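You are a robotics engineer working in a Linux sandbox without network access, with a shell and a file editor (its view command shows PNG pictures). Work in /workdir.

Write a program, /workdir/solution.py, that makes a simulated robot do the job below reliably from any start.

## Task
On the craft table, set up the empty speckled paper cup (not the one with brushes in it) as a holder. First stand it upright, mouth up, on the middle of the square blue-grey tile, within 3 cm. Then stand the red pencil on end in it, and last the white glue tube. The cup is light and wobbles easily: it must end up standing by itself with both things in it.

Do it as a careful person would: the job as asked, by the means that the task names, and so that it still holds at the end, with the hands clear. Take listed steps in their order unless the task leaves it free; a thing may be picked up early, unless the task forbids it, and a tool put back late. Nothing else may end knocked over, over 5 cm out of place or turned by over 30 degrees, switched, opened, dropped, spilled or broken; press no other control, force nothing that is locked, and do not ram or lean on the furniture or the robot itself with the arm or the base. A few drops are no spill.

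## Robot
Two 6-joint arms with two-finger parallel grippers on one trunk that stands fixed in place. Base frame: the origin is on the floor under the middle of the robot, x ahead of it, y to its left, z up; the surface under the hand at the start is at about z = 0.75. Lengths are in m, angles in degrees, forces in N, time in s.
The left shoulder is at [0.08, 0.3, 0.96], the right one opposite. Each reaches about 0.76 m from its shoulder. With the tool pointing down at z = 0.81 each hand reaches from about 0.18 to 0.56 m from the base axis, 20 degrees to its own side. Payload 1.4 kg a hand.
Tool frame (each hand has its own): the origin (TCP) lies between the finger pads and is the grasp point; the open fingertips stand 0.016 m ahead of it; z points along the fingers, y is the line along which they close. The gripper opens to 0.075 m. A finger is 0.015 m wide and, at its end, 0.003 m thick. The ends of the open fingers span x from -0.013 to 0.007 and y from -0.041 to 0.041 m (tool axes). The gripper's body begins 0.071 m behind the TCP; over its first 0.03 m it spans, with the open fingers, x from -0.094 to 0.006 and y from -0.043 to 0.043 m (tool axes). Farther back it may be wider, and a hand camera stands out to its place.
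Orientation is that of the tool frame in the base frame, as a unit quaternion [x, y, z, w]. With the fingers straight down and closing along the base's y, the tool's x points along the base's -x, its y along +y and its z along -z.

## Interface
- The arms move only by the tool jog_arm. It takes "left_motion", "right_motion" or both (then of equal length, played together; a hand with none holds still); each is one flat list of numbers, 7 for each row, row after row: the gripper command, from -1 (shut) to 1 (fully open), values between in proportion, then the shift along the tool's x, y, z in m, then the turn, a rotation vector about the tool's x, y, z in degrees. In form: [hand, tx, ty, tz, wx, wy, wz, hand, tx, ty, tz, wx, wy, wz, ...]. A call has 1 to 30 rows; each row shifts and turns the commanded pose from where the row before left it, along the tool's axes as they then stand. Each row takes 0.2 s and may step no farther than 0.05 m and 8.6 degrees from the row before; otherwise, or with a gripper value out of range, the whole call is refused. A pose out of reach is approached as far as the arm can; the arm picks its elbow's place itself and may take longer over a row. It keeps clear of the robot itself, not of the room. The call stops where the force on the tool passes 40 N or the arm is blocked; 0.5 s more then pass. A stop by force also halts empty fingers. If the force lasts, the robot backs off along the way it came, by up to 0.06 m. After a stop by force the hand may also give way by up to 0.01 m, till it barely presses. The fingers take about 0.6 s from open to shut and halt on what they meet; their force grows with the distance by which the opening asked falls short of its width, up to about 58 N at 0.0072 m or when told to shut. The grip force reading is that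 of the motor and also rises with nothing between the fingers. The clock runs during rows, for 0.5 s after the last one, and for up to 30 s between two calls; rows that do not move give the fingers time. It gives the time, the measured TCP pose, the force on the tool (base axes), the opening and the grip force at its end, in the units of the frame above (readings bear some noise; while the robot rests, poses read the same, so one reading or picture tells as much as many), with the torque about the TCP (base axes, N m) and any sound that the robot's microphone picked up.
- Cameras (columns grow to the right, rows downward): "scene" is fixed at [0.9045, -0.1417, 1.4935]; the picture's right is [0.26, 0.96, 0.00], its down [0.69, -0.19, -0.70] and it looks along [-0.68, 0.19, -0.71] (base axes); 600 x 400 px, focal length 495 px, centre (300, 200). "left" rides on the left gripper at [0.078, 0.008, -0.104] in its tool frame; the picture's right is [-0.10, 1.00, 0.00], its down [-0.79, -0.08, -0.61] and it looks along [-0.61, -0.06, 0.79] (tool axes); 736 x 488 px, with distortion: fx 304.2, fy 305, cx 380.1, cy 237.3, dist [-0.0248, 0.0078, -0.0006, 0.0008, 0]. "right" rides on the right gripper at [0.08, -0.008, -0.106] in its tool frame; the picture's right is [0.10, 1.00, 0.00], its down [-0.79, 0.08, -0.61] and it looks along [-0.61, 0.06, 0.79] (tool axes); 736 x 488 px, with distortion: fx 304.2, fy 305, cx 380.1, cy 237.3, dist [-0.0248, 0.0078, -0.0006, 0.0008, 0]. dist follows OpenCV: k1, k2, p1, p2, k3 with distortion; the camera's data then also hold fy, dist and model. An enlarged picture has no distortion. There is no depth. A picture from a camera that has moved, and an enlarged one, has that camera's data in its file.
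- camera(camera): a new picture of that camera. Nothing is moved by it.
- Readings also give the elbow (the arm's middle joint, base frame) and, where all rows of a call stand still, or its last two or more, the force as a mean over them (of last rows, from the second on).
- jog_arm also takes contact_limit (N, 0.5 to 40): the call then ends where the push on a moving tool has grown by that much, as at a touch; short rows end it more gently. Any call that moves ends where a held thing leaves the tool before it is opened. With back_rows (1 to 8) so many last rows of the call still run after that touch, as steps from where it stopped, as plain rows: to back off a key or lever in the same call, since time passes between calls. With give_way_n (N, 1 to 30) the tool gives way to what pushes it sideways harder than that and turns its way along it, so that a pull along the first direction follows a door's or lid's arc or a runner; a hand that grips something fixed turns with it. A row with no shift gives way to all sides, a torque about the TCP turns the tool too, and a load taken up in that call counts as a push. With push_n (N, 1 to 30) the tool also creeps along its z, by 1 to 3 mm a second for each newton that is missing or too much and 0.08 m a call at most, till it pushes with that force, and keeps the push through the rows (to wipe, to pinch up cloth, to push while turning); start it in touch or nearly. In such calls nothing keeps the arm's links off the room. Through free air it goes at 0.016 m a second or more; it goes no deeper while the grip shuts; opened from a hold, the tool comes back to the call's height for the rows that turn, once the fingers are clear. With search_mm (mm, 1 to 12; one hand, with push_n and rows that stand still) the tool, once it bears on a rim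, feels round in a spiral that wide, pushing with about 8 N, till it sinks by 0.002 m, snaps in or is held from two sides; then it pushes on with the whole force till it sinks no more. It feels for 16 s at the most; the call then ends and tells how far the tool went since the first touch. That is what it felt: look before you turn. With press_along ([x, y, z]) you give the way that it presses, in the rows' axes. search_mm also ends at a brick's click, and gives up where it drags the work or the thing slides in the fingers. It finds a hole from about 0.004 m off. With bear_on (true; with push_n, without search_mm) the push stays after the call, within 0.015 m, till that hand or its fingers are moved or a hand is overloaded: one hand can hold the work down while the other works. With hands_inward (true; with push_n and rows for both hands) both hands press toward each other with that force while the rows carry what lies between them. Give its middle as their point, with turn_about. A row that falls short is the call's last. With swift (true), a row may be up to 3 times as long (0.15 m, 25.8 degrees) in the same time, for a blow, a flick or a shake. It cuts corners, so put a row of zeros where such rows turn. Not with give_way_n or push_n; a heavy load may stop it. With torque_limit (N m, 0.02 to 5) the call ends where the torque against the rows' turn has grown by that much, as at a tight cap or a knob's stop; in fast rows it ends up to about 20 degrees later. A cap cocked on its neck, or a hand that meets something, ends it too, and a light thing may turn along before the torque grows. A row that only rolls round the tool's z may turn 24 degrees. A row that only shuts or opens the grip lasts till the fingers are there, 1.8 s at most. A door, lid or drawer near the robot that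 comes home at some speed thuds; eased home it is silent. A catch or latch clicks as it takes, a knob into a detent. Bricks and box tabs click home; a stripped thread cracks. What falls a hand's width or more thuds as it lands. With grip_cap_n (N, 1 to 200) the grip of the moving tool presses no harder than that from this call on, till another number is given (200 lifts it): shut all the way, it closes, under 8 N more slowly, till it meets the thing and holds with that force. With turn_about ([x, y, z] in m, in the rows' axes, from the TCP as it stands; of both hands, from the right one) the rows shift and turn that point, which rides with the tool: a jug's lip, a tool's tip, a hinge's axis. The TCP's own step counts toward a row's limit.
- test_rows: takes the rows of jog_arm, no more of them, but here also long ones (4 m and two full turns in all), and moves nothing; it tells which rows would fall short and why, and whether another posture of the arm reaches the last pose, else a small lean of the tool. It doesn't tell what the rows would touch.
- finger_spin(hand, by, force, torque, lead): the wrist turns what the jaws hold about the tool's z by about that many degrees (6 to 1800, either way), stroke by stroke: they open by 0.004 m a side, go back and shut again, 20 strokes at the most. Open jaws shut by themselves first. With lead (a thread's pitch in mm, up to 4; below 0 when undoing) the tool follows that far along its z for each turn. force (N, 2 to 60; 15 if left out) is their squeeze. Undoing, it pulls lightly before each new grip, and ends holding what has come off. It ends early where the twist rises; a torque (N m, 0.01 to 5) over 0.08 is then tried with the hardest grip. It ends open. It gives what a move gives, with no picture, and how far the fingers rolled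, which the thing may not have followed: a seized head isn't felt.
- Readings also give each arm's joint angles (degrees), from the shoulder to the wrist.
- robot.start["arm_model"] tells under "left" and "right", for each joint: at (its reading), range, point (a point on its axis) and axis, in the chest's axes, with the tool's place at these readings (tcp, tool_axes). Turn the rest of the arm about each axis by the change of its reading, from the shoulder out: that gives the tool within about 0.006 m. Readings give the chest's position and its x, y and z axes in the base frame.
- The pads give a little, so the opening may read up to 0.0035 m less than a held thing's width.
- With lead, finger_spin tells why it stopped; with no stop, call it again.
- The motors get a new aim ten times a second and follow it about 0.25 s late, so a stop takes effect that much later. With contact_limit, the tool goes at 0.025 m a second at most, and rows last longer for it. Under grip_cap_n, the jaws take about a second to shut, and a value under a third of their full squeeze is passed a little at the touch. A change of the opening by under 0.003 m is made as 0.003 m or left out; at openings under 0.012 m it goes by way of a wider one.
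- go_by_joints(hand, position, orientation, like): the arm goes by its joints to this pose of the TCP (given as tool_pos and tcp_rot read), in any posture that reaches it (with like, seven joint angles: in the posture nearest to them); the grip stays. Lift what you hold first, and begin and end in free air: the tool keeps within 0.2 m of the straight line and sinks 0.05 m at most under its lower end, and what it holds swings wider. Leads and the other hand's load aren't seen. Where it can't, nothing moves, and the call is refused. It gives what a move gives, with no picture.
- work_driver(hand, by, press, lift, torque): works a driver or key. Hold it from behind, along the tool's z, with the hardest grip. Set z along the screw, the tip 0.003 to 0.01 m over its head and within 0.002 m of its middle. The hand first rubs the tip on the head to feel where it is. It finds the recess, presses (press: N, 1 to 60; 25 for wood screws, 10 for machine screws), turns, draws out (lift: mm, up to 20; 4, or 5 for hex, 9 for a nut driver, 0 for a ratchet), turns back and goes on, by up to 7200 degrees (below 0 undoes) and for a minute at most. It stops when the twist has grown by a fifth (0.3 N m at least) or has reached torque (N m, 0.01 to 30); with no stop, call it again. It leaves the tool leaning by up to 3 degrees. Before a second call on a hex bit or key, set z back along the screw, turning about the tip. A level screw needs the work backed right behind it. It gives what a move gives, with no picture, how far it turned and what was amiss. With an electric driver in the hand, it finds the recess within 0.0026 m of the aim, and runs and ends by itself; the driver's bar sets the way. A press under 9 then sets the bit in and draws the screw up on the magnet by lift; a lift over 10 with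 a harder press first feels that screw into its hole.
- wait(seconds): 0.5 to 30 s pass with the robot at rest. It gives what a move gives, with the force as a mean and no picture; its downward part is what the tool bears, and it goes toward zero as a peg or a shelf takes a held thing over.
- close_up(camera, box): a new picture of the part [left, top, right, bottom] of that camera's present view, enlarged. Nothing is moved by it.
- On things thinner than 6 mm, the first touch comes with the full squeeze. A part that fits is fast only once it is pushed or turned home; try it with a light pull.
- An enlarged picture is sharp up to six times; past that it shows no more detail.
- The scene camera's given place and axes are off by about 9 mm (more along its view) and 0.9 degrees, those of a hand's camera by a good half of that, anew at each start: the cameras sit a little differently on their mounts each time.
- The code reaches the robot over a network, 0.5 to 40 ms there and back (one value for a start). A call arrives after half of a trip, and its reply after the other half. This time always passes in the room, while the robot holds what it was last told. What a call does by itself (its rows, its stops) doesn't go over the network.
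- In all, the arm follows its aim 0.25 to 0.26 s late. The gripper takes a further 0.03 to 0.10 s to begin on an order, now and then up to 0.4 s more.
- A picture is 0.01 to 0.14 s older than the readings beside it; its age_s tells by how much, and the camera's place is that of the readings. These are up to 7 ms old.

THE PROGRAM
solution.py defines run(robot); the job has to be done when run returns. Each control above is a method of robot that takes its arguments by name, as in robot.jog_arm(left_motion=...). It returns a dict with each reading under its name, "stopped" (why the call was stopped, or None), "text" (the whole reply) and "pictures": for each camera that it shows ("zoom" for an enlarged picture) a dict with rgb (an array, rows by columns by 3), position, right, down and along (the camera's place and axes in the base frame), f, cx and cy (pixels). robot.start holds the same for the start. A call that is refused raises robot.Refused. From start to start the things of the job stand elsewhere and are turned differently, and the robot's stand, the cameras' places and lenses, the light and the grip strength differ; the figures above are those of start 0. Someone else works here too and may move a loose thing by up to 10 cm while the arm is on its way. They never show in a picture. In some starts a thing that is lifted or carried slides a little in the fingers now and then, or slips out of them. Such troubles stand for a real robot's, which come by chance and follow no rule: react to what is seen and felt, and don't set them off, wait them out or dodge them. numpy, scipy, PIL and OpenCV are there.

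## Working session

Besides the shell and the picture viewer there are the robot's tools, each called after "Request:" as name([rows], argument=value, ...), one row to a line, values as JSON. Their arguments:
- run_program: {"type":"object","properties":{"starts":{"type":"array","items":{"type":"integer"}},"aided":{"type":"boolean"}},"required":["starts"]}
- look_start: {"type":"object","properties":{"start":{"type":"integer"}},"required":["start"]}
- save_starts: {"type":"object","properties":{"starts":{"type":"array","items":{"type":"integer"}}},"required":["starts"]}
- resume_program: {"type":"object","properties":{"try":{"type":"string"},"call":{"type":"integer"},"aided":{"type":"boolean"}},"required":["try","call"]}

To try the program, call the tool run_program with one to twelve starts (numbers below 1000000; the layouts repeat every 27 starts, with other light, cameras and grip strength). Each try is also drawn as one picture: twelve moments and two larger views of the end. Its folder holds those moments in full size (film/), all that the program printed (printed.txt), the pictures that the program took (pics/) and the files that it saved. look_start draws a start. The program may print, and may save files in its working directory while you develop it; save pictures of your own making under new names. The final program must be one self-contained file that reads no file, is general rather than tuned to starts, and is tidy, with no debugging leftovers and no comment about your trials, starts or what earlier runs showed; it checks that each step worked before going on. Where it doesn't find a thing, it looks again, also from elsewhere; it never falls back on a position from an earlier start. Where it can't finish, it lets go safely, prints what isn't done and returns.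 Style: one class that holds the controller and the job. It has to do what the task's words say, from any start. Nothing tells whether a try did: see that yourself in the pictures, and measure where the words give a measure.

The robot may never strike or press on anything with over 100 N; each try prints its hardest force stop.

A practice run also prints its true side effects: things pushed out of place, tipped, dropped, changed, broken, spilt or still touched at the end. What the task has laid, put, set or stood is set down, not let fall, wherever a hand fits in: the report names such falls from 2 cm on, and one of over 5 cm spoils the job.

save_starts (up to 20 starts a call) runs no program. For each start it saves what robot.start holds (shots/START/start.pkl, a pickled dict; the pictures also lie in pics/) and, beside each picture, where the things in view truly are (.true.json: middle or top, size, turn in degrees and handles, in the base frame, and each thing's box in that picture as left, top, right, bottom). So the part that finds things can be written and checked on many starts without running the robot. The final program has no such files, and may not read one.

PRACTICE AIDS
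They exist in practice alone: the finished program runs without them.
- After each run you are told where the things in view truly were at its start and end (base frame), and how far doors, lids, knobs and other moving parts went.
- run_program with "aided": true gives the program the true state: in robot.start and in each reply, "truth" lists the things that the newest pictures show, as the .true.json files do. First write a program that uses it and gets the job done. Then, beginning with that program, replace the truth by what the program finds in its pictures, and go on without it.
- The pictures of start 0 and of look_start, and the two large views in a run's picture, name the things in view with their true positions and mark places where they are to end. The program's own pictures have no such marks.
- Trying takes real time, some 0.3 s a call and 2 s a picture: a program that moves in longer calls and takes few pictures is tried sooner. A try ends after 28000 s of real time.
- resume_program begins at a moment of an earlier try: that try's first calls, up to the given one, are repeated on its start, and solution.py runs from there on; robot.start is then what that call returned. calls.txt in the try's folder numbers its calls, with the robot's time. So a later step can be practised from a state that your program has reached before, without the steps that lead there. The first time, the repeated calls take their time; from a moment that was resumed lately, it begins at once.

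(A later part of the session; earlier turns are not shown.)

```bash
cd /workdir; cat dev/p1.py
```

```text
"""Stand the speckled paper cup on the tile, then the pencil and the glue tube in the cup.

Poses are 4 x 4 matrices, lengths metres, angles degrees (rotation vectors and joints: radians).
"""
from types import SimpleNamespace

import cv2
import numpy as np
from scipy import ndimage
from scipy.optimize import least_squares
from scipy.spatial.transform import Rotation

X, Y, Z = np.eye(3)
DEGREE = np.pi / 180
HANDS = ("left", "right")
JOINTS = [0, 1, 3, 4, 5, 6]  # those of the seven readings that move

TABLE = 0.75
TILE_SIDE, TILE_THICK = 0.15, 0.006
CUP_FLOOR = 0.009
SAFE_HEIGHT = 0.885  # over all that stands on the table
PAD = np.array([0.001, 0, 0.011])  # where a thin thing lies between the fingertips

OPEN = 0.075
LIFT = 0.028
ROUNDS = 12  # tries at the job's steps, in all
# A hand camera's place and rotation vector in the tool frame.
MOUNT = {"left": ([0.0797, 0.008, -0.106], [-28.46, -31.41, 91.77]),
         "right": ([0.0797, -0.008, -0.106], [-30.53, -27.73, 81.10])}
# A finger's edges as (x, thickness, z) in the tool frame: along its back to the tip, then along its flare.
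FINGER = np.array([[7, 24, -56], [7, 19, -37], [7, 14, -25], [7, 9, -13], [7, 5, 0], [7, 2.5, 16], [7, 0, 16],
                   [-2, 0, 16], [-12, 0, 9], [-19, 0, 3], [-29, 0, -13], [-39, 0, -28],
                   [-56, 0, -35], [-73, 0, -43], [-90, 0, -50]]) / 1000
# Expected errors: of an arm's six joints, its base, its camera's place and turn; of the scene camera.
ARM_SPREAD = np.r_[np.array([0.3, 0.3, 0.3, 3.5, 2, 2]) * DEGREE, 0.002, 0.002, 0.003,
                   0.005, 0.005, 0.007, np.full(3, 0.5 * DEGREE)]
SCENE_SPREAD = np.r_[0.008, 0.008, 0.015, np.full(3, 0.8 * DEGREE)]
# The views of the tile that an arm is calibrated on: distance, tilt, heading, roll.
CALIBRATION_VIEWS = [(0.25, 25, 0, 0), (0.17, 15, 15, -80), (0.17, 15, -15, 80), (0.19, 45, 0, 0)]
# Where the hands look for a thing that is not where it was last seen.
SEARCH_PLACES = [(0.45, 0.17), (0.45, -0.17), (0.6, 0.03), (0.33, 0), (0.62, 0.25), (0.62, -0.25), (0.38, 0.38), (0.38, -0.38)]
SAG = np.array([0, 0.7, 0, 3.5, 2.6, 0]) * DEGREE  # each joint's give per metre of the hand's lever


# ---------------------------------------------------------------- geometry

def unit(vector):
    return vector / (np.linalg.norm(vector, axis=-1, keepdims=True) + 1e-12)


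def shift(vector):
    vector = np.asarray(vector, float)
    pose = np.zeros(vector.shape[:-1] + (4, 4)) + np.eye(4)
    pose[..., :3, 3] = vector
    return pose


def turn(vector):
    vector = np.asarray(vector, float)
    pose = np.zeros(vector.shape[:-1] + (4, 4)) + np.eye(4)
    pose[..., :3, :3] = Rotation.from_rotvec(vector.reshape(-1, 3)).as_matrix().reshape(vector.shape + (3,))
    return pose


def about(axis, degrees):
    return turn(np.radians(degrees)[..., None] * axis)


def nudge(six):
    return shift(six[..., :3]) @ turn(six[..., 3:])


def rotation_vector(pose):
    return Rotation.from_matrix(pose[..., :3, :3].reshape(-1, 3, 3)).as_rotvec().reshape(pose.shape[:-2] + (3,))


def place(pose):
    return pose[..., :3, 3]


def carry(pose, points):
    """Points (n, 3) given in a pose's frame, in the frame outside it."""
    return points @ np.swapaxes(pose[..., :3, :3], -1, -2) + pose[..., None, :3, 3]


def pointing(position, heading, tilt, roll=0.0):
    """The tool pose that leans from straight down toward a heading, with its camera below."""
    return shift(position) @ about(Z, heading) @ about(Y, 180.0 - tilt) @ about(Z, roll)


def heading_of(vector):
    return np.degrees(np.arctan2(vector[..., 1], vector[..., 0]))


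def grid(*axes):
    """Every combination of the values, as one flat array for each axis."""
    return [values.ravel().astype(float) for values in np.meshgrid(*axes, indexing="ij")]


def other(hand):
    return HANDS[1 - HANDS.index(hand)]


def finger(width, side):
    return (FINGER + Y * width / 2) * [1, side, 1]


# ---------------------------------------------------------------- pictures

def read_picture(picture):
    """A view: an undistorted picture as brightness and two colour ratios, which shadows hardly change."""
    lens = np.array([[picture["f"], 0, picture["cx"]], [0, picture.get("fy", picture["f"]), picture["cy"]], [0, 0, 1.0]])
    rgb = picture["rgb"]
    if picture.get("dist") is not None:
        rgb = cv2.undistort(rgb, lens, np.array(picture["dist"], float))
    log = np.log(cv2.GaussianBlur(rgb.astype(np.float32), (0, 0), 0.8) + 12)
    return SimpleNamespace(lens=lens, rgb=rgb, light=log.mean(2), red=log[..., 0] - log[..., 1],
                           blue=cv2.GaussianBlur(log[..., 2] - log[..., 0], (0, 0), 0.7))


def balance(view):
    """Measure a view's brightness and colours from those of the cloth, the commonest bright thing in it."""
    seen = view.hidden == 0
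    cloth = seen & (view.light > np.percentile(view.light[seen], 60))
    for image in (view.light, view.red, view.blue):
        image -= np.median(image[cloth])
    band = cv2.GaussianBlur(view.light, (0, 0), 0.6) - cv2.GaussianBlur(view.light, (0, 0), 2.0)
    view.detail = np.sqrt(cv2.GaussianBlur(band ** 2, (0, 0), 1.5))
    slopes = np.array([np.gradient(image) for image in (view.light, view.red, view.blue)])
    slopes = slopes[:, 1] + 1j * slopes[:, 0]
    power = (np.abs(slopes) ** 2).sum(0)
    edges = (slopes ** 2).sum(0) / (0.6 * power + 0.9 * cv2.GaussianBlur(power, (0, 0), 2.5) + 0.015 ** 2)
    view.edges = np.dstack([edges.real, edges.imag]).astype(np.float32)  # each edge's strength and doubled direction


def ramp(image, none, full):
    return np.clip((image - none) / (full - none), 0, 1)


def redness(view):
    return ramp(view.red, 0.12, 0.4) * ramp(view.red + view.blue, -0.4, -0.2)


def printed_white(view):
    neutral = ramp(np.abs(view.red), 0.16, 0.08) * ramp(np.abs(view.blue - 0.04), 0.24, 0.14)
    return neutral * ramp(view.detail, 0.006, 0.016) * ramp(view.light, -1.5, -0.9)


def speckled_cream(view):
    cream = ramp(np.abs(view.blue + 0.15), 0.35, 0.22) * ramp(np.abs(view.red), 0.2, 0.1) * ramp(view.light, -1.2, -0.7)
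    slopes = np.gradient(view.light)
    xx, yy, xy = (cv2.GaussianBlur(slopes[i] * slopes[j], (0, 0), 3) for i, j in ((0, 0), (1, 1), (0, 1)))
    specks = np.sqrt(np.maximum(xx + yy - np.hypot(xx - yy, 2 * xy), 0))  # contrast in every direction, unlike an edge's
    return ramp(specks, 0.006, 0.016) * cv2.GaussianBlur(cream, (0, 0), 3)


def project(lens, eye, points):
    seen = (points - place(eye)) @ eye[:3, :3]
    return seen[..., :2] / np.maximum(seen[..., 2:], 1e-3) * lens.diagonal()[:2] + lens[:2, 2]


def sample(image, pixels):
    """The image's values at the pixels; NaN outside it."""
    count = pixels.size // 2
    rows = np.resize(pixels.astype(np.float32), (count // 256 + 1, 256, 2))
    values = cv2.remap(image, rows, None, cv2.INTER_LINEAR, borderValue=(np.nan,) * 4)
    return values.reshape(-1, *image.shape[2:])[:count].reshape(pixels.shape[:-1] + image.shape[2:])


def from_above(view, image, xs, ys, z):
    """The image laid out on a level plane; NaN where the camera does not see it."""
    points = np.stack(np.meshgrid(xs, ys, [z], indexing="ij"), -1)[:, :, 0]
    return sample(image + view.hidden, project(view.lens, view.eye, points))


def fingertip_pixels(views, mount):
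    """Where a hand's camera sees its two open fingertips."""
    light, lens, tips = np.mean([view.light for view in views], 0), views[0].lens, []
    for side in (-1, 1):
        outline = project(lens, mount, finger(OPEN, side))
        corner = outline[6].round().astype(int) - [20, 10]
        shape = np.ones((8 * 40, 8 * 40), np.float32)
        cv2.fillPoly(shape, [((outline - corner + 0.5) * 8).astype(np.int32)], 0)
        shape = cv2.GaussianBlur(cv2.resize(shape, (40, 40), interpolation=cv2.INTER_AREA), (0, 0), 1.0)
        window = light[corner[1] - 32:corner[1] + 72, corner[0] - 32:corner[0] + 72]
        match = sum(cv2.matchTemplate(np.gradient(window, axis=axis), np.gradient(shape, axis=axis), cv2.TM_CCORR)
                    for axis in (0, 1))
        best = cv2.minMaxLoc(cv2.resize(match, None, fx=8, fy=8, interpolation=cv2.INTER_CUBIC))[3]
        tips.append(outline[6] + (np.array(best) + 0.5) / 8 - 0.5 - 32)
    return np.array(tips)


def level(pose):
    """A tile's pose, laid flat on the table."""
    return shift([*place(pose)[:2], TABLE + TILE_THICK]) @ about(Z, heading_of(pose[:3, 0]))


def tile_outline(eye):
    """Points round the tile's top with their tangents and outward directions, in its own frame."""
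    angle, along = grid(np.arange(4) * 90, np.linspace(-0.068, 0.068, 24))
    outward, tangent = about(Z, angle)[:, :3, 0], about(Z, angle)[:, :3, 1]
    return outward * TILE_SIDE / 2 + tangent * along[:, None], tangent, outward


def tile_edge(view, pose, points, pixels, normal):
    """How much each pixel looks like the edge of the tile's top; its side may show below that."""
    side = (project(view.lens, view.eye, points - Z * TILE_THICK) - project(view.lens, view.eye, points))[:, None]
    side = np.maximum((side * normal).sum(-1, keepdims=True), 0)
    beyond = sample(view.blue, pixels + (side + 1.2) * normal)
    blue = sample(view.blue, pixels - 1.2 * normal) - beyond
    foot = sample(view.blue, pixels + (side - 1.2) * normal) - beyond
    step = np.abs(sample(view.light, pixels - normal) - sample(view.light, pixels + normal)) * (blue > 0.02)
    with_side = np.minimum(blue, 0.2) + 0.5 * np.clip(foot, -0.1, 0.1) + 0.5 * np.minimum(step, 0.4)
    return np.where(side[..., 0] > 1.5, with_side, np.minimum(blue, 0.4) + 0.3 * step) / 0.05


def find_edges(view, thing, pose, reach):
    """The thing's edges in a view, within reach (pixels) of where the pose puts them."""
    own, tangent, outward = thing.outline(place(np.linalg.inv(pose) @ view.eye))
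    middle, ahead, outside = (project(view.lens, view.eye, carry(pose, own + 0.001 * step))
                              for step in (0, tangent, outward))
    normal = unit(ahead - middle)[:, ::-1] * [1, -1]
    normal *= np.sign(((outside - middle) * normal).sum(1, keepdims=True))
    offsets = np.arange(-reach, reach + 0.01, 0.25)
    pixels = middle[:, None] + offsets[:, None] * normal[:, None]
    score = thing.edge(view, pose, carry(pose, own), pixels, normal[:, None]) + sample(view.hidden, pixels)
    seen = ~np.isnan(score).any(1)
    score = ndimage.uniform_filter1d(np.nan_to_num(score), 3, axis=0)
    best = score.argmax(1)
    good = seen & (score.max(1) > 1) & (best > 0) & (best < len(offsets) - 1)
    return SimpleNamespace(view=view, own=own[good], pixels=pixels[good, best[good]], normal=normal[good],
                           seen=seen.sum(), of=len(seen))


def edge_misses(edges, eye, pose):
    return ((project(edges.view.lens, eye, carry(pose, edges.own)) - edges.pixels) * edges.normal).sum(1)


def fit_outline(views, thing, pose, spread, reaches=(6, 3, 2)):
    """Move a pose, about as far as the spread allows in its own axes, till the outline lies on the edges."""
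    change = np.zeros(6)
    for reach in reaches:
        found = [find_edges(view, thing, pose @ nudge(change * spread), reach) for view in views]

        def misses(change):
            return np.concatenate([edge_misses(edges, edges.view.eye, pose @ nudge(change * spread)) for edges in found])

        change = least_squares(lambda change: np.r_[misses(change) * 5 / reach, change], change, loss="cauchy").x
    hits = (np.abs(misses(change)) < 1.2).sum()
    return SimpleNamespace(pose=pose @ nudge(change * spread), edges=found, hits=hits,
                           share=hits / max(sum(edges.seen for edges in found), 1))


def search_tile(view, xs, ys):
    """The likeliest pose of a blue square on the table, with a score up to 1."""
    blue, light = (from_above(view, image, xs, ys, TABLE + TILE_THICK) for image in (view.blue, view.light))
    cloth = light >= np.nanmedian(light)
    blue = np.clip((blue - np.median(blue[cloth])) / 0.12, 0, 1) * (light > np.median(light[cloth]) - 1)
    ticks = np.arange(-41, 42) * (xs[1] - xs[0])
    around = np.stack(np.meshgrid(ticks, ticks, indexing="ij"), -1)
    scores = []
    for yaw in range(0, 90, 3):
        out = np.abs(around @ about(Z, yaw)[:2, :2]).max(-1) - TILE_SIDE / 2
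        inner, outer = (out > -0.018) & (out < 0), (out > 0.002) & (out < 0.014)
        scores.append(cv2.filter2D(np.nan_to_num(blue), -1, inner / inner.sum() - outer / outer.sum(),
                                   borderType=cv2.BORDER_CONSTANT))
    turned, i, j = np.unravel_index(np.argmax(scores), np.shape(scores))
    return shift([xs[i], ys[j], TABLE + TILE_THICK]) @ about(Z, 3 * turned), np.max(scores)


def bare_cloth(view, known):
    """How far (pixels) each pixel is from anything but bare cloth and the known things, given as their points."""
    seen = view.hidden == 0
    smooth = view.detail < np.maximum(0.006, 0.25 * cv2.dilate(view.detail, np.ones((11, 11), np.uint8)))
    painted = np.zeros(seen.shape, np.uint8)
    for points in known:
        cv2.fillConvexPoly(painted, cv2.convexHull(project(view.lens, view.eye, points).clip(-999, 1999).astype(np.int32)), 1)
    beside = cv2.distanceTransform(1 - painted, cv2.DIST_L2, 3)
    plain = seen & (np.hypot(view.red, view.blue / 1.5) < 0.13) & (smooth & (view.light > -0.8) | (beside < 18))
    plain = cv2.morphologyEx(np.uint8(plain | (beside < 6)), cv2.MORPH_OPEN, np.ones((5, 5), np.uint8))
    labels = cv2.connectedComponents(plain, connectivity=4)[1]
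    plain = np.isin(labels, labels[painted > 0])
    _, labels, stats, _ = cv2.connectedComponentsWithStats(np.uint8(~plain))
    return cv2.distanceTransform(np.uint8(seen & (plain | (stats[labels, cv2.CC_STAT_AREA] < 60))), cv2.DIST_L2, 3)


def crowding(maps, points, margin):
    """From 0 to 1 for each point: 0 if some view shows bare cloth behind it and for the margin around it."""
    room = np.zeros(points.shape[:-1])
    for view, bare in maps:
        depth = (points - place(view.eye)) @ view.eye[:3, 2]
        room = np.fmax(room, sample(bare, project(view.lens, view.eye, points)) * depth / view.lens[0, 0])
    return np.maximum(1 - room / margin, 0) * np.interp(points[..., 2] - TABLE, [0.075, 0.11], [1, 0])


def fittest(cost, rows, count):
    return rows[np.concatenate([cost(rows[i:i + 1000]) for i in range(0, len(rows), 1000)]).argsort()[:count]]


def minimise(cost, seeds, spread, keep=30, rounds=9):
    """The row of numbers with the least cost, and that cost: the best seeds are varied in ever smaller steps."""
    random = np.random.default_rng(0)
    for step in range(rounds):
        best = fittest(cost, seeds, keep)
        seeds = np.vstack([best, np.repeat(best, 16, 0) + random.normal(size=(16 * len(best), len(spread)))
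                           * spread * 0.72 ** step])
    return best[0], cost(best[:1])[0]


# ---------------------------------------------------------------- the things

def radius(thing, z, column=2):
    return np.interp(z, thing.shape[:, 0], thing.shape[:, column])


def skin(thing, rings=9, around=8):
    """Points on a thing's surface. Its frame has the origin at its foot and z along its axis."""
    z, angle = grid(np.linspace(0, thing.length, rings), np.arange(around) * 2 * np.pi / around)
    return np.c_[radius(thing, z, 1) * np.cos(angle), radius(thing, z, 2) * np.sin(angle), z]


def middle(thing, pose):
    return place(pose) + pose[..., :3, 2] * thing.length / 2


def lying(thing, x, y, heading):
    """The pose of a thing that lies on the table, x down, with its middle at x, y and its top toward the heading."""
    position = np.stack(np.broadcast_arrays(x, y, TABLE + thing.rest[0]), -1)
    return shift(position) @ about(Z, heading) @ about(Y, 90 + thing.rest[1]) @ shift(-Z * thing.length / 2)


def hold(height, lean, twist=0.0):
    """The tool's pose in a thing's frame when it grips it at that height, camera and fingers toward its foot."""
    return shift(Z * height[:, None]) @ about(Z, twist) @ about(Y, 90 + lean) @ shift(-PAD)


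def either_end(thing, holds, costs):
    return np.concatenate([holds, shift(Z * thing.length) @ about(X, 180.0) @ holds]), np.tile(costs, 2)


def standing_holds(thing):
    """The holds from which a thing can be stood up, with how awkward each is."""
    if thing is CUP:
        side, lean = grid([1, -1], [40, 32, 48])
        holds = shift(Y * side[:, None] * 0.038 + Z * (CUP.length - 0.005)) @ about(X, -6 * side) @ about(Y, 90 + lean)
        return holds, np.abs(lean - 40) / 8
    height, lean, twist = grid(thing.heights, thing.leans, [0, -7, 7])
    holds, awkward = hold(height, lean, twist), np.abs(lean - thing.leans[0]) / 6 + np.abs(twist) / 5
    return either_end(thing, holds, awkward) if thing is PENCIL else (holds, awkward)


def moving_holds(thing):
    """The holds that will do for laying a thing down elsewhere, with how awkward each is."""
    if thing is CUP:
        side, lean = grid([1, -1], [5, 15, 25])
        holds = shift(Y * side[:, None] * 0.038 + Z * (CUP.length - 0.005)) @ about(X, -6 * side) @ about(Y, 90 + lean)
        return holds, np.zeros(len(holds))
    height, lean, twist = grid(thing.middles, [-30, -15, 0, 15], [0, -10, 10])
    awkward = np.abs(lean) / 30 + np.abs(twist) / 6 + np.abs(height - thing.length / 2) * 20
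    return either_end(thing, hold(height, lean, twist), awkward)


def gap(thing, pose, points):
    """How far points are from a thing; for the cup, from its wall."""
    own = (points - place(pose)) @ pose[:3, :3]
    height = np.clip(own[..., 2], 0, thing.length)
    outside = np.hypot(own[..., 0], own[..., 1]) - radius(thing, height)
    return np.hypot(outside if thing is CUP else np.maximum(outside, 0), own[..., 2] - height)


def surface(thing, eyes, z, part, out=0.0):
    """Points on a thing, or that far out, for eyes in its frame. part: 0 faces the eye, 1 is its outline, 2 its back."""
    cone = radius(thing, 0) + eyes[:, 2:] * (radius(thing, thing.length) - radius(thing, 0)) / thing.length * (thing is CUP)
    limb = np.arccos(np.clip(cone / np.hypot(eyes[:, :1], eyes[:, 1:2]), -1, 1))
    angle = np.arctan2(eyes[:, 1:2], eyes[:, :1]) + part * np.pi / 2 + np.arcsin(np.sin(part * np.pi / 2)) * (limb * 2 / np.pi - 1)
    cos, sin, a, b = np.cos(angle), np.sin(angle), radius(thing, z, 1), radius(thing, z, 2)
    size = np.hypot(a * cos, b * sin)
    return np.stack([(a * a / size + out) * cos, (b * b / size + out) * sin, z + 0 * cos], -1)


def likeness(view, thing, shown, cup=None, blur=0.8):
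    """A function that rates, up to 1, how well the view shows the thing at each pose, if given inside that cup.

    A pose loses where less than the share `shown` of the thing is in sight.
    """
    image = cv2.GaussianBlur(np.dstack([view.edges, thing.colour(view)]), (0, 0), blur) + view.hidden[..., None]
    sides = grid(np.linspace(0.05, 0.95, 10) * thing.length, [-1, 1])
    rings = np.hstack([grid([z], np.linspace(-part, part, count)) for z, part, count in thing.rings])
    inner = grid(np.linspace(*thing.coloured, 12), thing.across)
    outer = grid(np.linspace(*thing.coloured, 6), [-1, 1])
    beyond = grid(np.repeat(thing.coloured, 2) + [-0.008, -0.004, 0.004, 0.008], [0])

    def seen(poses, points):
        points = carry(poses, points)
        pixels = project(view.lens, view.eye, points)
        values = sample(image, pixels)
        if cup is not None:
            ray, depth = place(view.eye) - points, cup[2, 3] + CUP.length - points[..., 2:]
            at_mouth = points + ray * depth / ray[..., 2:] - place(cup)
            values[(depth[..., 0] > 0) & (np.hypot(at_mouth[..., 0], at_mouth[..., 1]) > 0.036)] = np.nan
        return pixels @ [1, 1j], values

    def mean(values):
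        return np.nansum(values, 1) / np.maximum(np.isfinite(values).sum(1), shown * values.shape[1])

    def score(poses):
        eyes = ((place(view.eye) - place(poses))[:, None] @ poses[:, :3, :3])[:, 0]
        z, part = np.hstack([sides, rings])
        along = np.arange(len(z)) < len(sides[0])
        here, values = seen(poses, surface(thing, eyes, z, part))
        way = project(view.lens, view.eye, carry(poses, surface(thing, eyes, z + 0.001 * along, part + 0.02 * ~along))) @ [1, 1j] - here
        edges = -((values[..., :2] @ [1, 1j]).conj() * way ** 2).real / (np.abs(way) ** 2 + 1e-9)
        colour = [mean(seen(poses, surface(thing, eyes, *where, out))[1][..., 2]) for where, out in ((inner, 0), (outer, 0.008), (beyond, 0))]
        return np.c_[mean(edges), np.transpose(colour)] @ thing.weights

    return score


# shape: rows of height and the two half-widths; rest: the height of its middle and its slope when it lies;
# heights, leans: where and how it is gripped for standing it up; middles: where for moving it.
TILE = SimpleNamespace(name="tile", outline=tile_outline, edge=tile_edge)
CUP = SimpleNamespace(name="paper cup", length=0.113, shape=np.array([[0, 30, 30], [113, 41, 41]]) / 1000,
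                      rest=(0.035, -6.0), opening=0.032, squeeze=12, widths=(0.002, 0.013),
                      colour=speckled_cream, coloured=(0.025, 0.095), across=(-0.6, -0.2, 0.2, 0.6),
                      rings=((0, 0.7, 6), (0.113, 1.94, 32)), weights=(0.7, 0.3, -0.15, 0), enough=0.42)
PENCIL = SimpleNamespace(name="pencil", length=0.172, shape=np.array([[0, 3.6, 3.6], [172, 3.6, 3.6]]) / 1000,
                         rest=(0.0036, 0.0), opening=0.028, squeeze=20, widths=(0.004, 0.011),
                         heights=(0.125, 0.137), leans=(12, 4, -4), lean=14, foot=0.003, middles=(0.05, 0.068, 0.086),
                         colour=redness, coloured=(0.022, 0.15), across=(0,), rings=((0, 0, 0),), weights=(0.25, 0.75, -0.6, -0.15), enough=0.65, enough_inside=0.42)
TUBE = SimpleNamespace(name="glue tube", length=0.12,
                       shape=np.array([[0, 1, 12], [94, 8.5, 8.5], [98, 4.8, 4.8], [120, 3, 3]]) / 1000,
                       rest=(0.006, -4.0), opening=0.034, squeeze=20, widths=(0.012, 0.026),
                       heights=(0.087,), leans=(22, 16, 10), lean=24, foot=-0.013, middles=(0.047, 0.058),
                       colour=printed_white, coloured=(0.004, 0.116), across=(-0.25, 0.25),
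                       rings=((0, 0.4, 4), (0.093, 0.4, 4), (0.035, 0.2, 2), (0.05, 0.2, 2), (0.065, 0.2, 2)), weights=(0.65, 0.35, -0.2, -0.05), enough=0.45, enough_inside=0.48)


# ---------------------------------------------------------------- the robot and its job

class CupHolder:
    """Calibrates the arms and cameras on the tile, then does the job step by step."""

    def __init__(self, robot):
        self.robot, self.reading = robot, robot.start
        self.arms = {hand: self.read_arm(robot.start["arm_model"][hand]) for hand in HANDS}
        self.errors = {"left": np.zeros(15), "right": np.zeros(15), "scene": np.zeros(6)}
        self.opening = dict.fromkeys(HANDS, OPEN)
        self.tile = self.cup = self.held = None
        self.inside = {}  # the things in the cup with their poses, by name
        self.views = []  # the hands' latest views, newest first
        self.done = []
        self.calibrated = False

    # ------------------------------------------------------------ kinematics

    def read_arm(self, model):
        chest = shift(self.reading["chest position"])
        return SimpleNamespace(
            home=np.radians(model["at"])[JOINTS], limits=np.radians(np.add(model["range"], [4, -4]))[JOINTS].T,
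            points=carry(chest, np.array(model["point"])[JOINTS]), axes=unit(np.array(model["axis"])[JOINTS]),
            tool=chest @ shift(model["tcp"]) @ turn(Rotation.from_matrix(np.transpose(model["tool_axes"])).as_rotvec()))

    def joints(self, hand):
        return np.radians(self.reading[hand + "_joint angles"])[JOINTS]

    def chain(self, hand, joints):
        """The tool's pose as the motors read it, and each joint's point and axis."""
        arm, link, points, axes = self.arms[hand], shift(np.zeros(joints.shape[:-1] + (3,))), [], []
        for i, (point, axis) in enumerate(zip(arm.points, arm.axes)):
            points.append(link[..., :3, :3] @ point + place(link))
            axes.append(link[..., :3, :3] @ axis)
            link = link @ shift(point) @ turn(axis * (joints - arm.home)[..., i, None]) @ shift(-point)
        return link @ arm.tool, np.stack(points, -2), np.stack(axes, -2)

    def tool(self, hand, joints=None):
        """The tool's true pose: the readings corrected for the joints' offsets and sag."""
        arm, errors = self.arms[hand], self.errors[hand]
        joints = self.joints(hand) if joints is None else joints
        pose, points, axes = self.chain(hand, joints)
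        lever = (np.cross(carry(pose, np.array([[-0.044, 0, -0.11]])) - points, -Z) * axes).sum(-1)
        zeroed = place(arm.tool) - place(self.chain(hand, arm.home + errors[:6] * [0, 0, 0, 1, 1, 1])[0])
        return shift(zeroed + errors[6:9]) @ self.chain(hand, joints + errors[:6] + SAG * lever)[0]

    def solve(self, hand, poses):
        """The joint readings that bring the tool to the poses, and their margin (degrees; below 0 out of reach)."""
        arm = self.arms[hand]
        joints = np.zeros(poses.shape[:-2] + (6,)) + arm.home
        for step in range(24):
            _, points, axes = self.chain(hand, joints)
            now = self.tool(hand, joints)
            miss = np.concatenate([place(poses) - place(now), 0.2 * rotation_vector(poses @ np.linalg.inv(now))], -1)
            rates = np.concatenate([np.cross(axes, place(now)[..., None, :] - points), 0.2 * axes], -1)
            change = np.linalg.solve(rates @ np.swapaxes(rates, -1, -2) + 2e-4 * np.eye(6), rates @ miss[..., None])[..., 0]
            change /= np.maximum(np.abs(change).max(-1, keepdims=True) / 0.4, 1)
            joints = np.clip(joints + change, *arm.limits)
        margin = np.minimum(joints - arm.limits[0], arm.limits[1] - joints).min(-1) / DEGREE
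        return joints, np.where(np.linalg.norm(miss, axis=-1) < 0.001, margin, -1)

    def mount(self, hand):
        position, degrees = MOUNT[hand]
        return shift(position) @ nudge(self.errors[hand][9:]) @ turn(np.radians(degrees))

    def eye(self, view):
        if view.camera == "scene":
            return view.given @ nudge(self.errors["scene"])
        return self.tool(view.camera, view.joints) @ self.mount(view.camera)

    # ------------------------------------------------------------ looking

    def make_view(self, camera, picture):
        view = read_picture(picture)
        view.camera, view.given = camera, shift(picture["position"])
        view.given[:3, :3] = Rotation.from_matrix(np.transpose([picture[k] for k in ("right", "down", "along")])).as_matrix()
        covered = (view.rgb.max(2) == 0).astype(np.uint8)
        if camera in HANDS:
            view.joints = self.joints(camera)
            edges = [finger(self.reading[camera + "_width"], side) for side in (-1, 1)]
            palm = np.array([[x, y, -0.05] for x, y in ((0.007, -0.06), (0.007, 0.06), (-0.09, 0.06), (-0.09, -0.06))])
            own = np.zeros_like(covered)
            for part in edges + [palm]:
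                cv2.fillPoly(own, [project(view.lens, self.mount(camera), part).astype(np.int32)], 1)
            own[int(project(view.lens, self.mount(camera), palm)[:2, 1].max()):] = 1
            covered |= cv2.distanceTransform(1 - own, cv2.DIST_L2, 3) < (7 if self.errors[camera].any() else 24)
        view.hidden = np.where(covered, np.nan, 0).astype(np.float32)
        view.eye = self.eye(view)
        balance(view)
        return view

    def adjust(self, sightings, tips):
        """Find the errors of the arms and cameras that best explain the tile's edges and the fingertips."""
        spread = np.r_[ARM_SPREAD, ARM_SPREAD, SCENE_SPREAD, 0.05, 0.05, 0.2]
        guess = self.tile

        def misses(scaled):
            values = scaled * spread
            self.errors = {"left": values[:15], "right": values[15:30], "scene": values[30:36]}
            self.tile = guess @ shift([*values[36:38], 0]) @ turn(Z * values[38])
            of_tile = [edge_misses(edges, self.eye(edges.view), self.tile) for edges in sightings]
            of_tips = [(project(lens, self.mount(hand), np.array([finger(OPEN, side)[6] for side in (-1, 1)]))
                        - pixels).ravel() for hand, (lens, pixels) in tips.items()]
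            return of_tile, np.concatenate([part / 2 for part in of_tile] + [part * 2 for part in of_tips] + [scaled])

        scaled = least_squares(lambda scaled: misses(scaled)[1], np.zeros(len(spread))).x
        scaled = least_squares(lambda scaled: misses(scaled)[1], scaled, loss="soft_l1", f_scale=2).x
        return max(np.median(np.abs(part)) for part in misses(scaled)[0])
```

```bash
cd /workdir; cat dev/p2.py dev/p3.py
```

```text
    def look(self, camera):
        view = self.make_view(camera, self.robot.camera(camera=camera)["pictures"][camera])
        if camera in HANDS:
            self.views = [view] + self.views[:11]
        return view

    def azimuth(self, hand, point):
        """The heading of the arm when it reaches for a point."""
        return heading_of(point - self.arms[hand].points[0])

    def look_at(self, hand, target, distance, tilt, heading=0.0, roll=0.0):
        """A view of a point from about that far, or from the nearest pose that the arm reaches."""
        more_tilt, more_distance = grid([0, 8, 16, 24, 32, -8], [0, 0.04, -0.04, 0.08, 0.14])
        poses = pointing(target, self.azimuth(hand, target) + heading, tilt + more_tilt, roll)
        poses = poses @ shift(-Z * (distance + more_distance)[:, None])
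        poses = shift(Z * self.lack_of_height(hand, poses)[:, None]) @ poses
        cost = np.abs(more_tilt) / 8 + np.abs(more_distance) / 0.04 + 100 * (self.solve(hand, poses)[1] < 3)
        if cost.min() >= 100:
            return None
        self.travel(hand, poses[cost.argmin()])
        return self.look(hand)

    # ------------------------------------------------------------ moving

    def jog(self, hand, poses, **options):
        """Send the hand through poses, which are given as the motors read them. Tells whether it got through."""
        now, rows = self.chain(hand, self.joints(hand))[0], []
        for pose in poses:
            step, now = np.linalg.inv(now) @ pose, pose
            rows.append(np.r_[2 * self.opening[hand] / OPEN - 1, place(step), rotation_vector(step) / DEGREE])
        for first in range(0, len(rows), 30):
            self.reading = self.robot.jog_arm(**{hand + "_motion": np.ravel(rows[first:first + 30]).tolist()}, **options)
            lag = place(poses[:first + 30][-1]) - place(self.chain(hand, self.joints(hand))[0])
            if self.reading["stopped"] or np.linalg.norm(lag) > 0.03:
                return False
        return True

    def line(self, hand, start, end, speed):
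        """Poses of the tool, as the motors read it, on a straight and gently eased way between two postures."""
        ends = self.chain(hand, np.array([start, end]))[0]
        length = np.linalg.norm(place(ends[1]) - place(ends[0]))
        swing = max(np.abs(end - start).max(), np.linalg.norm(rotation_vector(ends[1] @ np.linalg.inv(ends[0]))))
        rows = int(np.ceil(1.6 * max(length / (0.2 * speed), swing / (5 * DEGREE), 0.6)))
        part = (1 - np.cos(np.pi * np.arange(1, rows + 1) / rows))[:, None] / 2
        poses = self.chain(hand, start + part * (end - start))[0]
        poses[:, :3, 3] = place(ends[0]) + part * (place(ends[1]) - place(ends[0]))
        return poses

    def miss(self, hand, goal):
        return np.linalg.norm(place(self.tool(hand)) - place(goal))

    def move(self, hand, goal, speed=0.12, within=0.01, **options):
        """Go straight to a pose, and make up for the arm's lag till it is within the given distance."""
        joints, margin = self.solve(hand, goal)
        if margin < 0:
            raise RuntimeError(f"the {hand} arm cannot reach the pose it needs")
        for attempt in range(3):
            if not self.jog(hand, self.line(hand, self.joints(hand), joints, speed), **options):
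                return False
            if self.miss(hand, goal) < within:
                break
        return True

    def body(self, hand, opening=None):
        """Points on the fingers, palm and camera, in the tool frame."""
        fingers = [finger(self.opening[hand] if opening is None else opening, side) for side in (-1, 1)]
        palm = np.transpose(grid(np.linspace(-0.094, 0.006, 5), np.linspace(-0.045, 0.045, 4), [-0.071]))
        back = np.transpose(grid([-0.094, 0.006], [-0.045, 0.045], [-0.11]))
        camera = np.transpose(grid([-0.016, 0.016], [-0.016, 0.016], [-0.016, 0.016])) + MOUNT[hand][0]
        return np.vstack(fingers + [palm, back, camera])

    def lack_of_height(self, hand, poses):
        """How far each pose would have to rise for the hand and its load to pass over all that stands on the table."""
        points = carry(poses, self.body(hand))
        if self.held and self.held.hand == hand:
            load = carry(poses @ np.linalg.inv(self.held.grip), skin(self.held.thing))
            points = np.concatenate([points, load - Z * 0.03], -2)
        safe = SAFE_HEIGHT
        if self.cup is not None:
            distance = np.linalg.norm((points - place(self.cup))[..., :2], axis=-1)
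            safe = np.interp(distance, [0.09, 0.12], [safe + (0.07 if self.inside else 0.005), safe])
        return np.maximum((safe - points[..., 2]).max(-1), 0)

    def travel(self, hand, goal, speed=0.2):
        """Go to a pose by a way that is high enough and within the joints' ranges: up, across and down."""
        end = self.solve(hand, goal)[0]
        for attempt in range(3):
            way = np.linspace(self.joints(hand), end, 16)
            for _ in range(2):
                poses = self.tool(hand, way)
                lack = ndimage.maximum_filter1d(self.lack_of_height(hand, poses), 3)
                way = self.solve(hand, shift(Z * lack[:, None]) @ poses)[0]
            way = np.vstack([self.joints(hand), way, end])
            lengths = np.linalg.norm(np.diff(place(self.chain(hand, way)[0]), axis=0), axis=1)
            swings = np.abs(np.diff(np.c_[way, way[:, 1:4] @ [1, 1, 1]], axis=0)).max(1)
            rows = np.r_[0, np.cumsum(np.maximum(lengths / (0.2 * speed), swings / (4 * DEGREE)) + 1e-6)]
            ticks = np.linspace(0, rows[-1], int(rows[-1]) + 2)[1:]
            if self.jog(hand, self.chain(hand, np.transpose([np.interp(ticks, rows, each) for each in way.T]))[0]):
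                break
            if self.reading["stopped"] or attempt == 2:
                raise RuntimeError(f"the {hand} arm did not get where it was sent: {self.reading['stopped']}")
        if self.miss(hand, goal) > 0.008:
            self.move(hand, goal)

    def park(self, hand):
        rest = self.tool(hand, self.arms[hand].home) @ about(Y, -15.0) @ shift(-Z * 0.06)
        if self.miss(hand, rest) > 0.02:
            self.travel(hand, rest)

    def grip(self, hand, opening, **options):
        self.opening[hand] = opening
        self.jog(hand, [self.chain(hand, self.joints(hand))[0]] * 3, **options)
        return self.reading[hand + "_width"]

    # ------------------------------------------------------------ calibration

    def sight_tile(self, view, near, reach):
        """The tile as one view shows it, whatever the camera's errors; None if it is not in it."""
        ticks = np.arange(-reach - 0.1, reach + 0.1, 0.003)
        pose, score = search_tile(view, near[0] + ticks, near[1] + ticks)
        if self.tile is not None:
            pose = pose @ about(Z, 90 * np.round((heading_of(self.tile[:3, 0]) - heading_of(pose[:3, 0])) / 90))
        reaches = (6, 3, 2) if view.camera == "scene" else (14, 10, 6, 3, 2)
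        fit = fit_outline([view], TILE, pose, np.repeat([0.02, 0.1], 3), reaches)
        return fit if score > 0.3 and fit.hits > 45 and fit.share > 0.7 else None

    def find_tile(self):
        """Place the tile roughly: by the scene camera, else by the hands' cameras. Gives the scene camera's edges."""
        fit = self.sight_tile(self.look("scene"), [0.45, 0], 0.3)
        edges = fit.edges if fit else []
        for x, y in SEARCH_PLACES:
            if fit:
                break
            hand = HANDS[y < 0]
            view = self.look_at(hand, np.array([x, y, TABLE]), 0.25, 20)
            fit = view and self.sight_tile(view, [x, y], 0.2)
            self.park(hand)
        if not fit:
            raise RuntimeError("the tile is nowhere to be seen")
        self.tile = level(fit.pose)
        return edges

    def calibrate(self):
        """Let both hands look at the tile from several sides, and work out the arms' and cameras' errors."""
        self.calibrated, self.tile = False, None
        self.errors = {"left": np.zeros(15), "right": np.zeros(15), "scene": np.zeros(6)}
        sightings, tips = self.find_tile(), {}
        for hand, side in (("right", -1), ("left", 1)):
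            self.opening[hand] = OPEN
            views = [self.look_at(hand, place(self.tile), distance, tilt, side * heading, side * roll)
                     for distance, tilt, heading, roll in CALIBRATION_VIEWS]
            self.park(hand)
            views = [view for view in views if view]
            fits = [fit for fit in (self.sight_tile(view, place(self.tile), 0.08) for view in views) if fit]
            if len(fits) < 3:
                raise RuntimeError(f"the {hand} hand did not see the tile well enough")
            sightings += [fit.edges[0] for fit in fits]
            tips[hand] = views[0].lens, fingertip_pixels(views, self.mount(hand))
        self.fit_debug = self.adjust(sightings, tips)
        if self.fit_debug > 1.5:
            raise RuntimeError("the views of the tile do not agree")
        for view in self.views:
            view.eye = self.eye(view)
        self.calibrated = True

    def follow_tile(self):
        fit = self.sight_tile(self.look("scene"), place(self.tile), 0.12)
        if fit:
            fit = fit_outline([fit.edges[0].view], TILE, level(fit.pose), np.array([0.02, 0.02, 0, 0, 0, 0.1]))
            if fit.share > 0.7 and np.linalg.norm(place(fit.pose) - place(self.tile)) > 0.01:
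                self.tile = fit.pose

    # ------------------------------------------------------------ finding

    def resting(self, thing, upright, values):
        """Poses of a thing on the table or the tile, from rows of x, y and heading."""
        x, y, heading = values.T
        poses = shift(np.c_[x, y, 0 * x + TABLE]) if upright else lying(thing, x, y, heading)
        on_tile = np.abs((middle(thing, poses) - place(self.tile)) @ self.tile[:3, :2]).max(-1) < TILE_SIDE / 2
        return shift(Z * TILE_THICK * on_tile[:, None]) @ poses

    def locate(self, thing, view, near, reach, upright, shown=0.95):
        """The best pose for a thing that rests within reach of a point, and its likeness."""
        ticks = np.arange(-reach, reach, 0.004)
        cells = np.transpose(grid(near[0] + ticks, near[1] + ticks, [0]))
        height = view.eye[2, 3] - TABLE
        cells = cells[np.linalg.norm((cells - place(view.eye))[:, :2], axis=1) < (2 if thing is CUP else 1.3) * height]
        colour = cv2.GaussianBlur(thing.colour(view), (0, 0), 800 * radius(thing, 0.05) * 0.7) + view.hidden
        promise = sample(colour, project(view.lens, view.eye, middle(thing, self.resting(thing, upright, cells))))
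        cells = cells[np.argsort(-promise)[:5000 if upright else 1500]]
        headings = [0] if upright else np.arange(0, 180, 4) if thing is PENCIL else np.arange(0, 360, 8)
        rough, sharp = (lambda values, score=likeness(view, thing, shown, blur=blur): -score(self.resting(thing, upright, values))
                        for blur in (2.0, 0.8))
        seeds = fittest(rough, (cells[:, None] + np.outer(headings, Z)).reshape(-1, 3), 300)
        best, cost = minimise(sharp, seeds, [0.003, 0.003, 3], keep=60)
        for flip in () if upright else (0, 180):
            seeds = best + Z * flip + np.outer(np.arange(-0.04, 0.04, 0.002), about(Z, best[2])[:3, 0])
            best, cost = min((best, cost), minimise(sharp, seeds, [0.002, 0.002, 2]), key=lambda found: found[1])
        return self.resting(thing, upright, best[None])[0], -cost

    def sight(self, thing, view, near, reach):
        """The pose of a thing that a view shows within reach of a point, or None."""
        found = [self.locate(thing, view, near, reach, upright) for upright in ([True, False] if thing is CUP else [False])]
        pose, score = self.sight_debug = max(found, key=lambda each: each[1])
        return pose if score > thing.enough else None

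    def places_to_look(self, thing, near):
        """Where a thing is expected, where earlier views showed it, then all over the table."""
        if near is not None:
            yield near
        for view in list(self.views):
            pose = self.sight(thing, view, place(view.eye), 0.45)
            if pose is not None:
                yield middle(thing, pose)
                break
        yield from (np.array([x, y, TABLE]) for x, y in SEARCH_PLACES)

    def find(self, thing, near=None):
        """The pose of a thing, and two views from nearby that agree on it."""
        for target in self.places_to_look(thing, near):
            views = []
            for _ in range(4):
                hand = self.hands_for(thing, target)[0]
                self.park(other(hand))
                self.opening[hand] = 0.014
                roll = (55 if hand == "left" else -55) * (-1) ** len(views)
                view = self.look_at(hand, target, 0.21 - 0.02 * len(views), 20 if thing is CUP else 8, 0, roll)
                pose = view and self.sight(thing, view, target, 0.35)
                if pose is None:
                    break
                agrees = np.linalg.norm(middle(thing, pose) - target) < (0.015 if views else 0.06)
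                views, target = views + [view] if agrees else [], middle(thing, pose)
                if len(views) == 2:
                    return pose, views
        raise RuntimeError(f"the {thing.name} is nowhere to be seen")

    def find_again(self, thing, pose, view):
        """A thing's pose from a view that may show only a part of it; it has to be about where it was."""
        upright = pose[2, 2] > 0.7
        found, score = self.locate(thing, view, middle(thing, pose), 0.02, upright, shown=0.5)
        if upright:
            found = shift(place(found) - place(pose)) @ pose
        elif thing is PENCIL and found[:3, 2] @ pose[:3, 2] < 0:
            found = found @ shift(Z * thing.length) @ about(X, 180.0)
        self.again_debug = score, found
        moved = np.linalg.norm(middle(thing, found) - middle(thing, pose))
        if score < 0.85 * thing.enough or moved > 0.016 or found[:3, 2] @ pose[:3, 2] < 0.98:
            raise RuntimeError(f"the {thing.name} is no longer where it was")
        return found

    def measure_grip(self, views):
        """See how the held thing sits in the fingers now. Tells how far its ends have moved."""
        thing, tool = self.held.thing, self.tool(self.held.hand)
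        before = tool @ np.linalg.inv(self.held.grip)
        spread = np.array([0.004, 0.004, 0.004, 0.05, 0.25, 0.05, 0.01 if thing is CUP else 0.04])

        def poses(values):
            return tool @ shift(PAD) @ nudge(values[:, :6]) @ shift(-PAD) @ np.linalg.inv(self.held.grip) @ shift(Z * values[:, 6:])

        def cost(blur):
            scores = [likeness(view, thing, 0.5, blur=blur) for view in views if view]
            return lambda values: 0.03 * np.log1p((values / spread) ** 2).sum(1) - np.mean([score(poses(values)) for score in scores], 0)

        seeds = np.transpose(grid([0], [-0.004, 0, 0.004], [0], [0], np.arange(-0.9, 0.91, 0.03), [0], np.linspace(-2.5, 2.5, 41) * spread[6]))
        best, total = minimise(cost(0.8), fittest(cost(2.5), seeds, 200), [0.002, 0.002, 0.002, 0.02, 0.02, 0.02, 0.003], keep=50, rounds=11)
        now = poses(best[None])[0]
        self.grip_debug = best, total
        self.held.grip = np.linalg.inv(now) @ tool
        ends = np.array([0 * Z, thing.length * Z])
        return np.linalg.norm(carry(now, ends) - carry(before, ends), axis=1).max()

    def contents(self, views):
        """The things that stand in the cup, from the views of it and one more from the other hand."""
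        hand = other(views[0].camera)
        self.park(other(hand))
        self.opening[hand] = 0.014
        extra = self.look_at(hand, place(self.cup) + Z * 0.1, 0.16, 12, 0, 70 if hand == "left" else -70)
        sighted = []
        for view in views + [extra] * bool(extra):
            pose, score = self.locate(CUP, view, place(self.cup), 0.015, True, shown=0.7)
            if score > 0.85 * CUP.enough:
                sighted.append((view, pose))
        if not sighted:
            raise RuntimeError("the paper cup is no longer where it was")
        self.cup = shift(np.mean([place(pose) for _, pose in sighted], 0))
        found = {thing.name: (thing, *self.locate_inside(thing, sighted)) for thing in (PENCIL, TUBE)}
        self.inside_debug = found
        return {name: (thing, self.cup @ pose) for name, (thing, pose, score) in found.items() if score > thing.enough_inside}

    def locate_inside(self, thing, sighted):
        """The best pose for a thing in the cup, in the cup's frame, and its likeness; sighted: views with the cup's pose."""

        def poses(values):
            foot, rim = (xy / np.maximum(np.linalg.norm(xy, axis=1, keepdims=True) / most, 1)
                         for xy, most in ((values[:, :2], 0.026), (values[:, 2:4], 0.039)))
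            slant = np.c_[rim - foot, np.full(len(values), CUP.length - CUP_FLOOR)]
            pose = shift(np.c_[foot, CUP_FLOOR + 0 * foot[:, 0]]) @ turn(unit(np.cross(Z, slant)) * np.arccos(unit(slant)[:, 2:]))
            upside_down = np.where(values[:, 5, None, None] > 0, shift(Z * thing.length) @ about(X, 180.0), np.eye(4))
            return pose @ about(Z, values[:, 4]) @ upside_down

        def cost(blur):
            scores = [(likeness(view, thing, 0.5, cup, blur), cup) for view, cup in sighted]
            return lambda values: -np.sort([score(cup @ poses(values)) for score, cup in scores], 0)[-2:].mean(0)

        foot, rim = np.arange(-0.024, 0.025, 0.008), np.arange(-0.039, 0.04, 0.006)
        seeds = np.transpose(grid(foot, foot, rim, rim, *([[0], [0]] if thing is PENCIL else [[0, 60, 120], [0, 1]])))
        seeds = seeds[(np.hypot(seeds[:, 0], seeds[:, 1]) < 0.028) & (np.hypot(seeds[:, 2], seeds[:, 3]) < 0.042)]
        best, total = minimise(cost(0.8), fittest(cost(2.5), seeds, 300), [0.004, 0.004, 0.003, 0.003, 20, 0], keep=50)
        return poses(best[None])[0], -total
```

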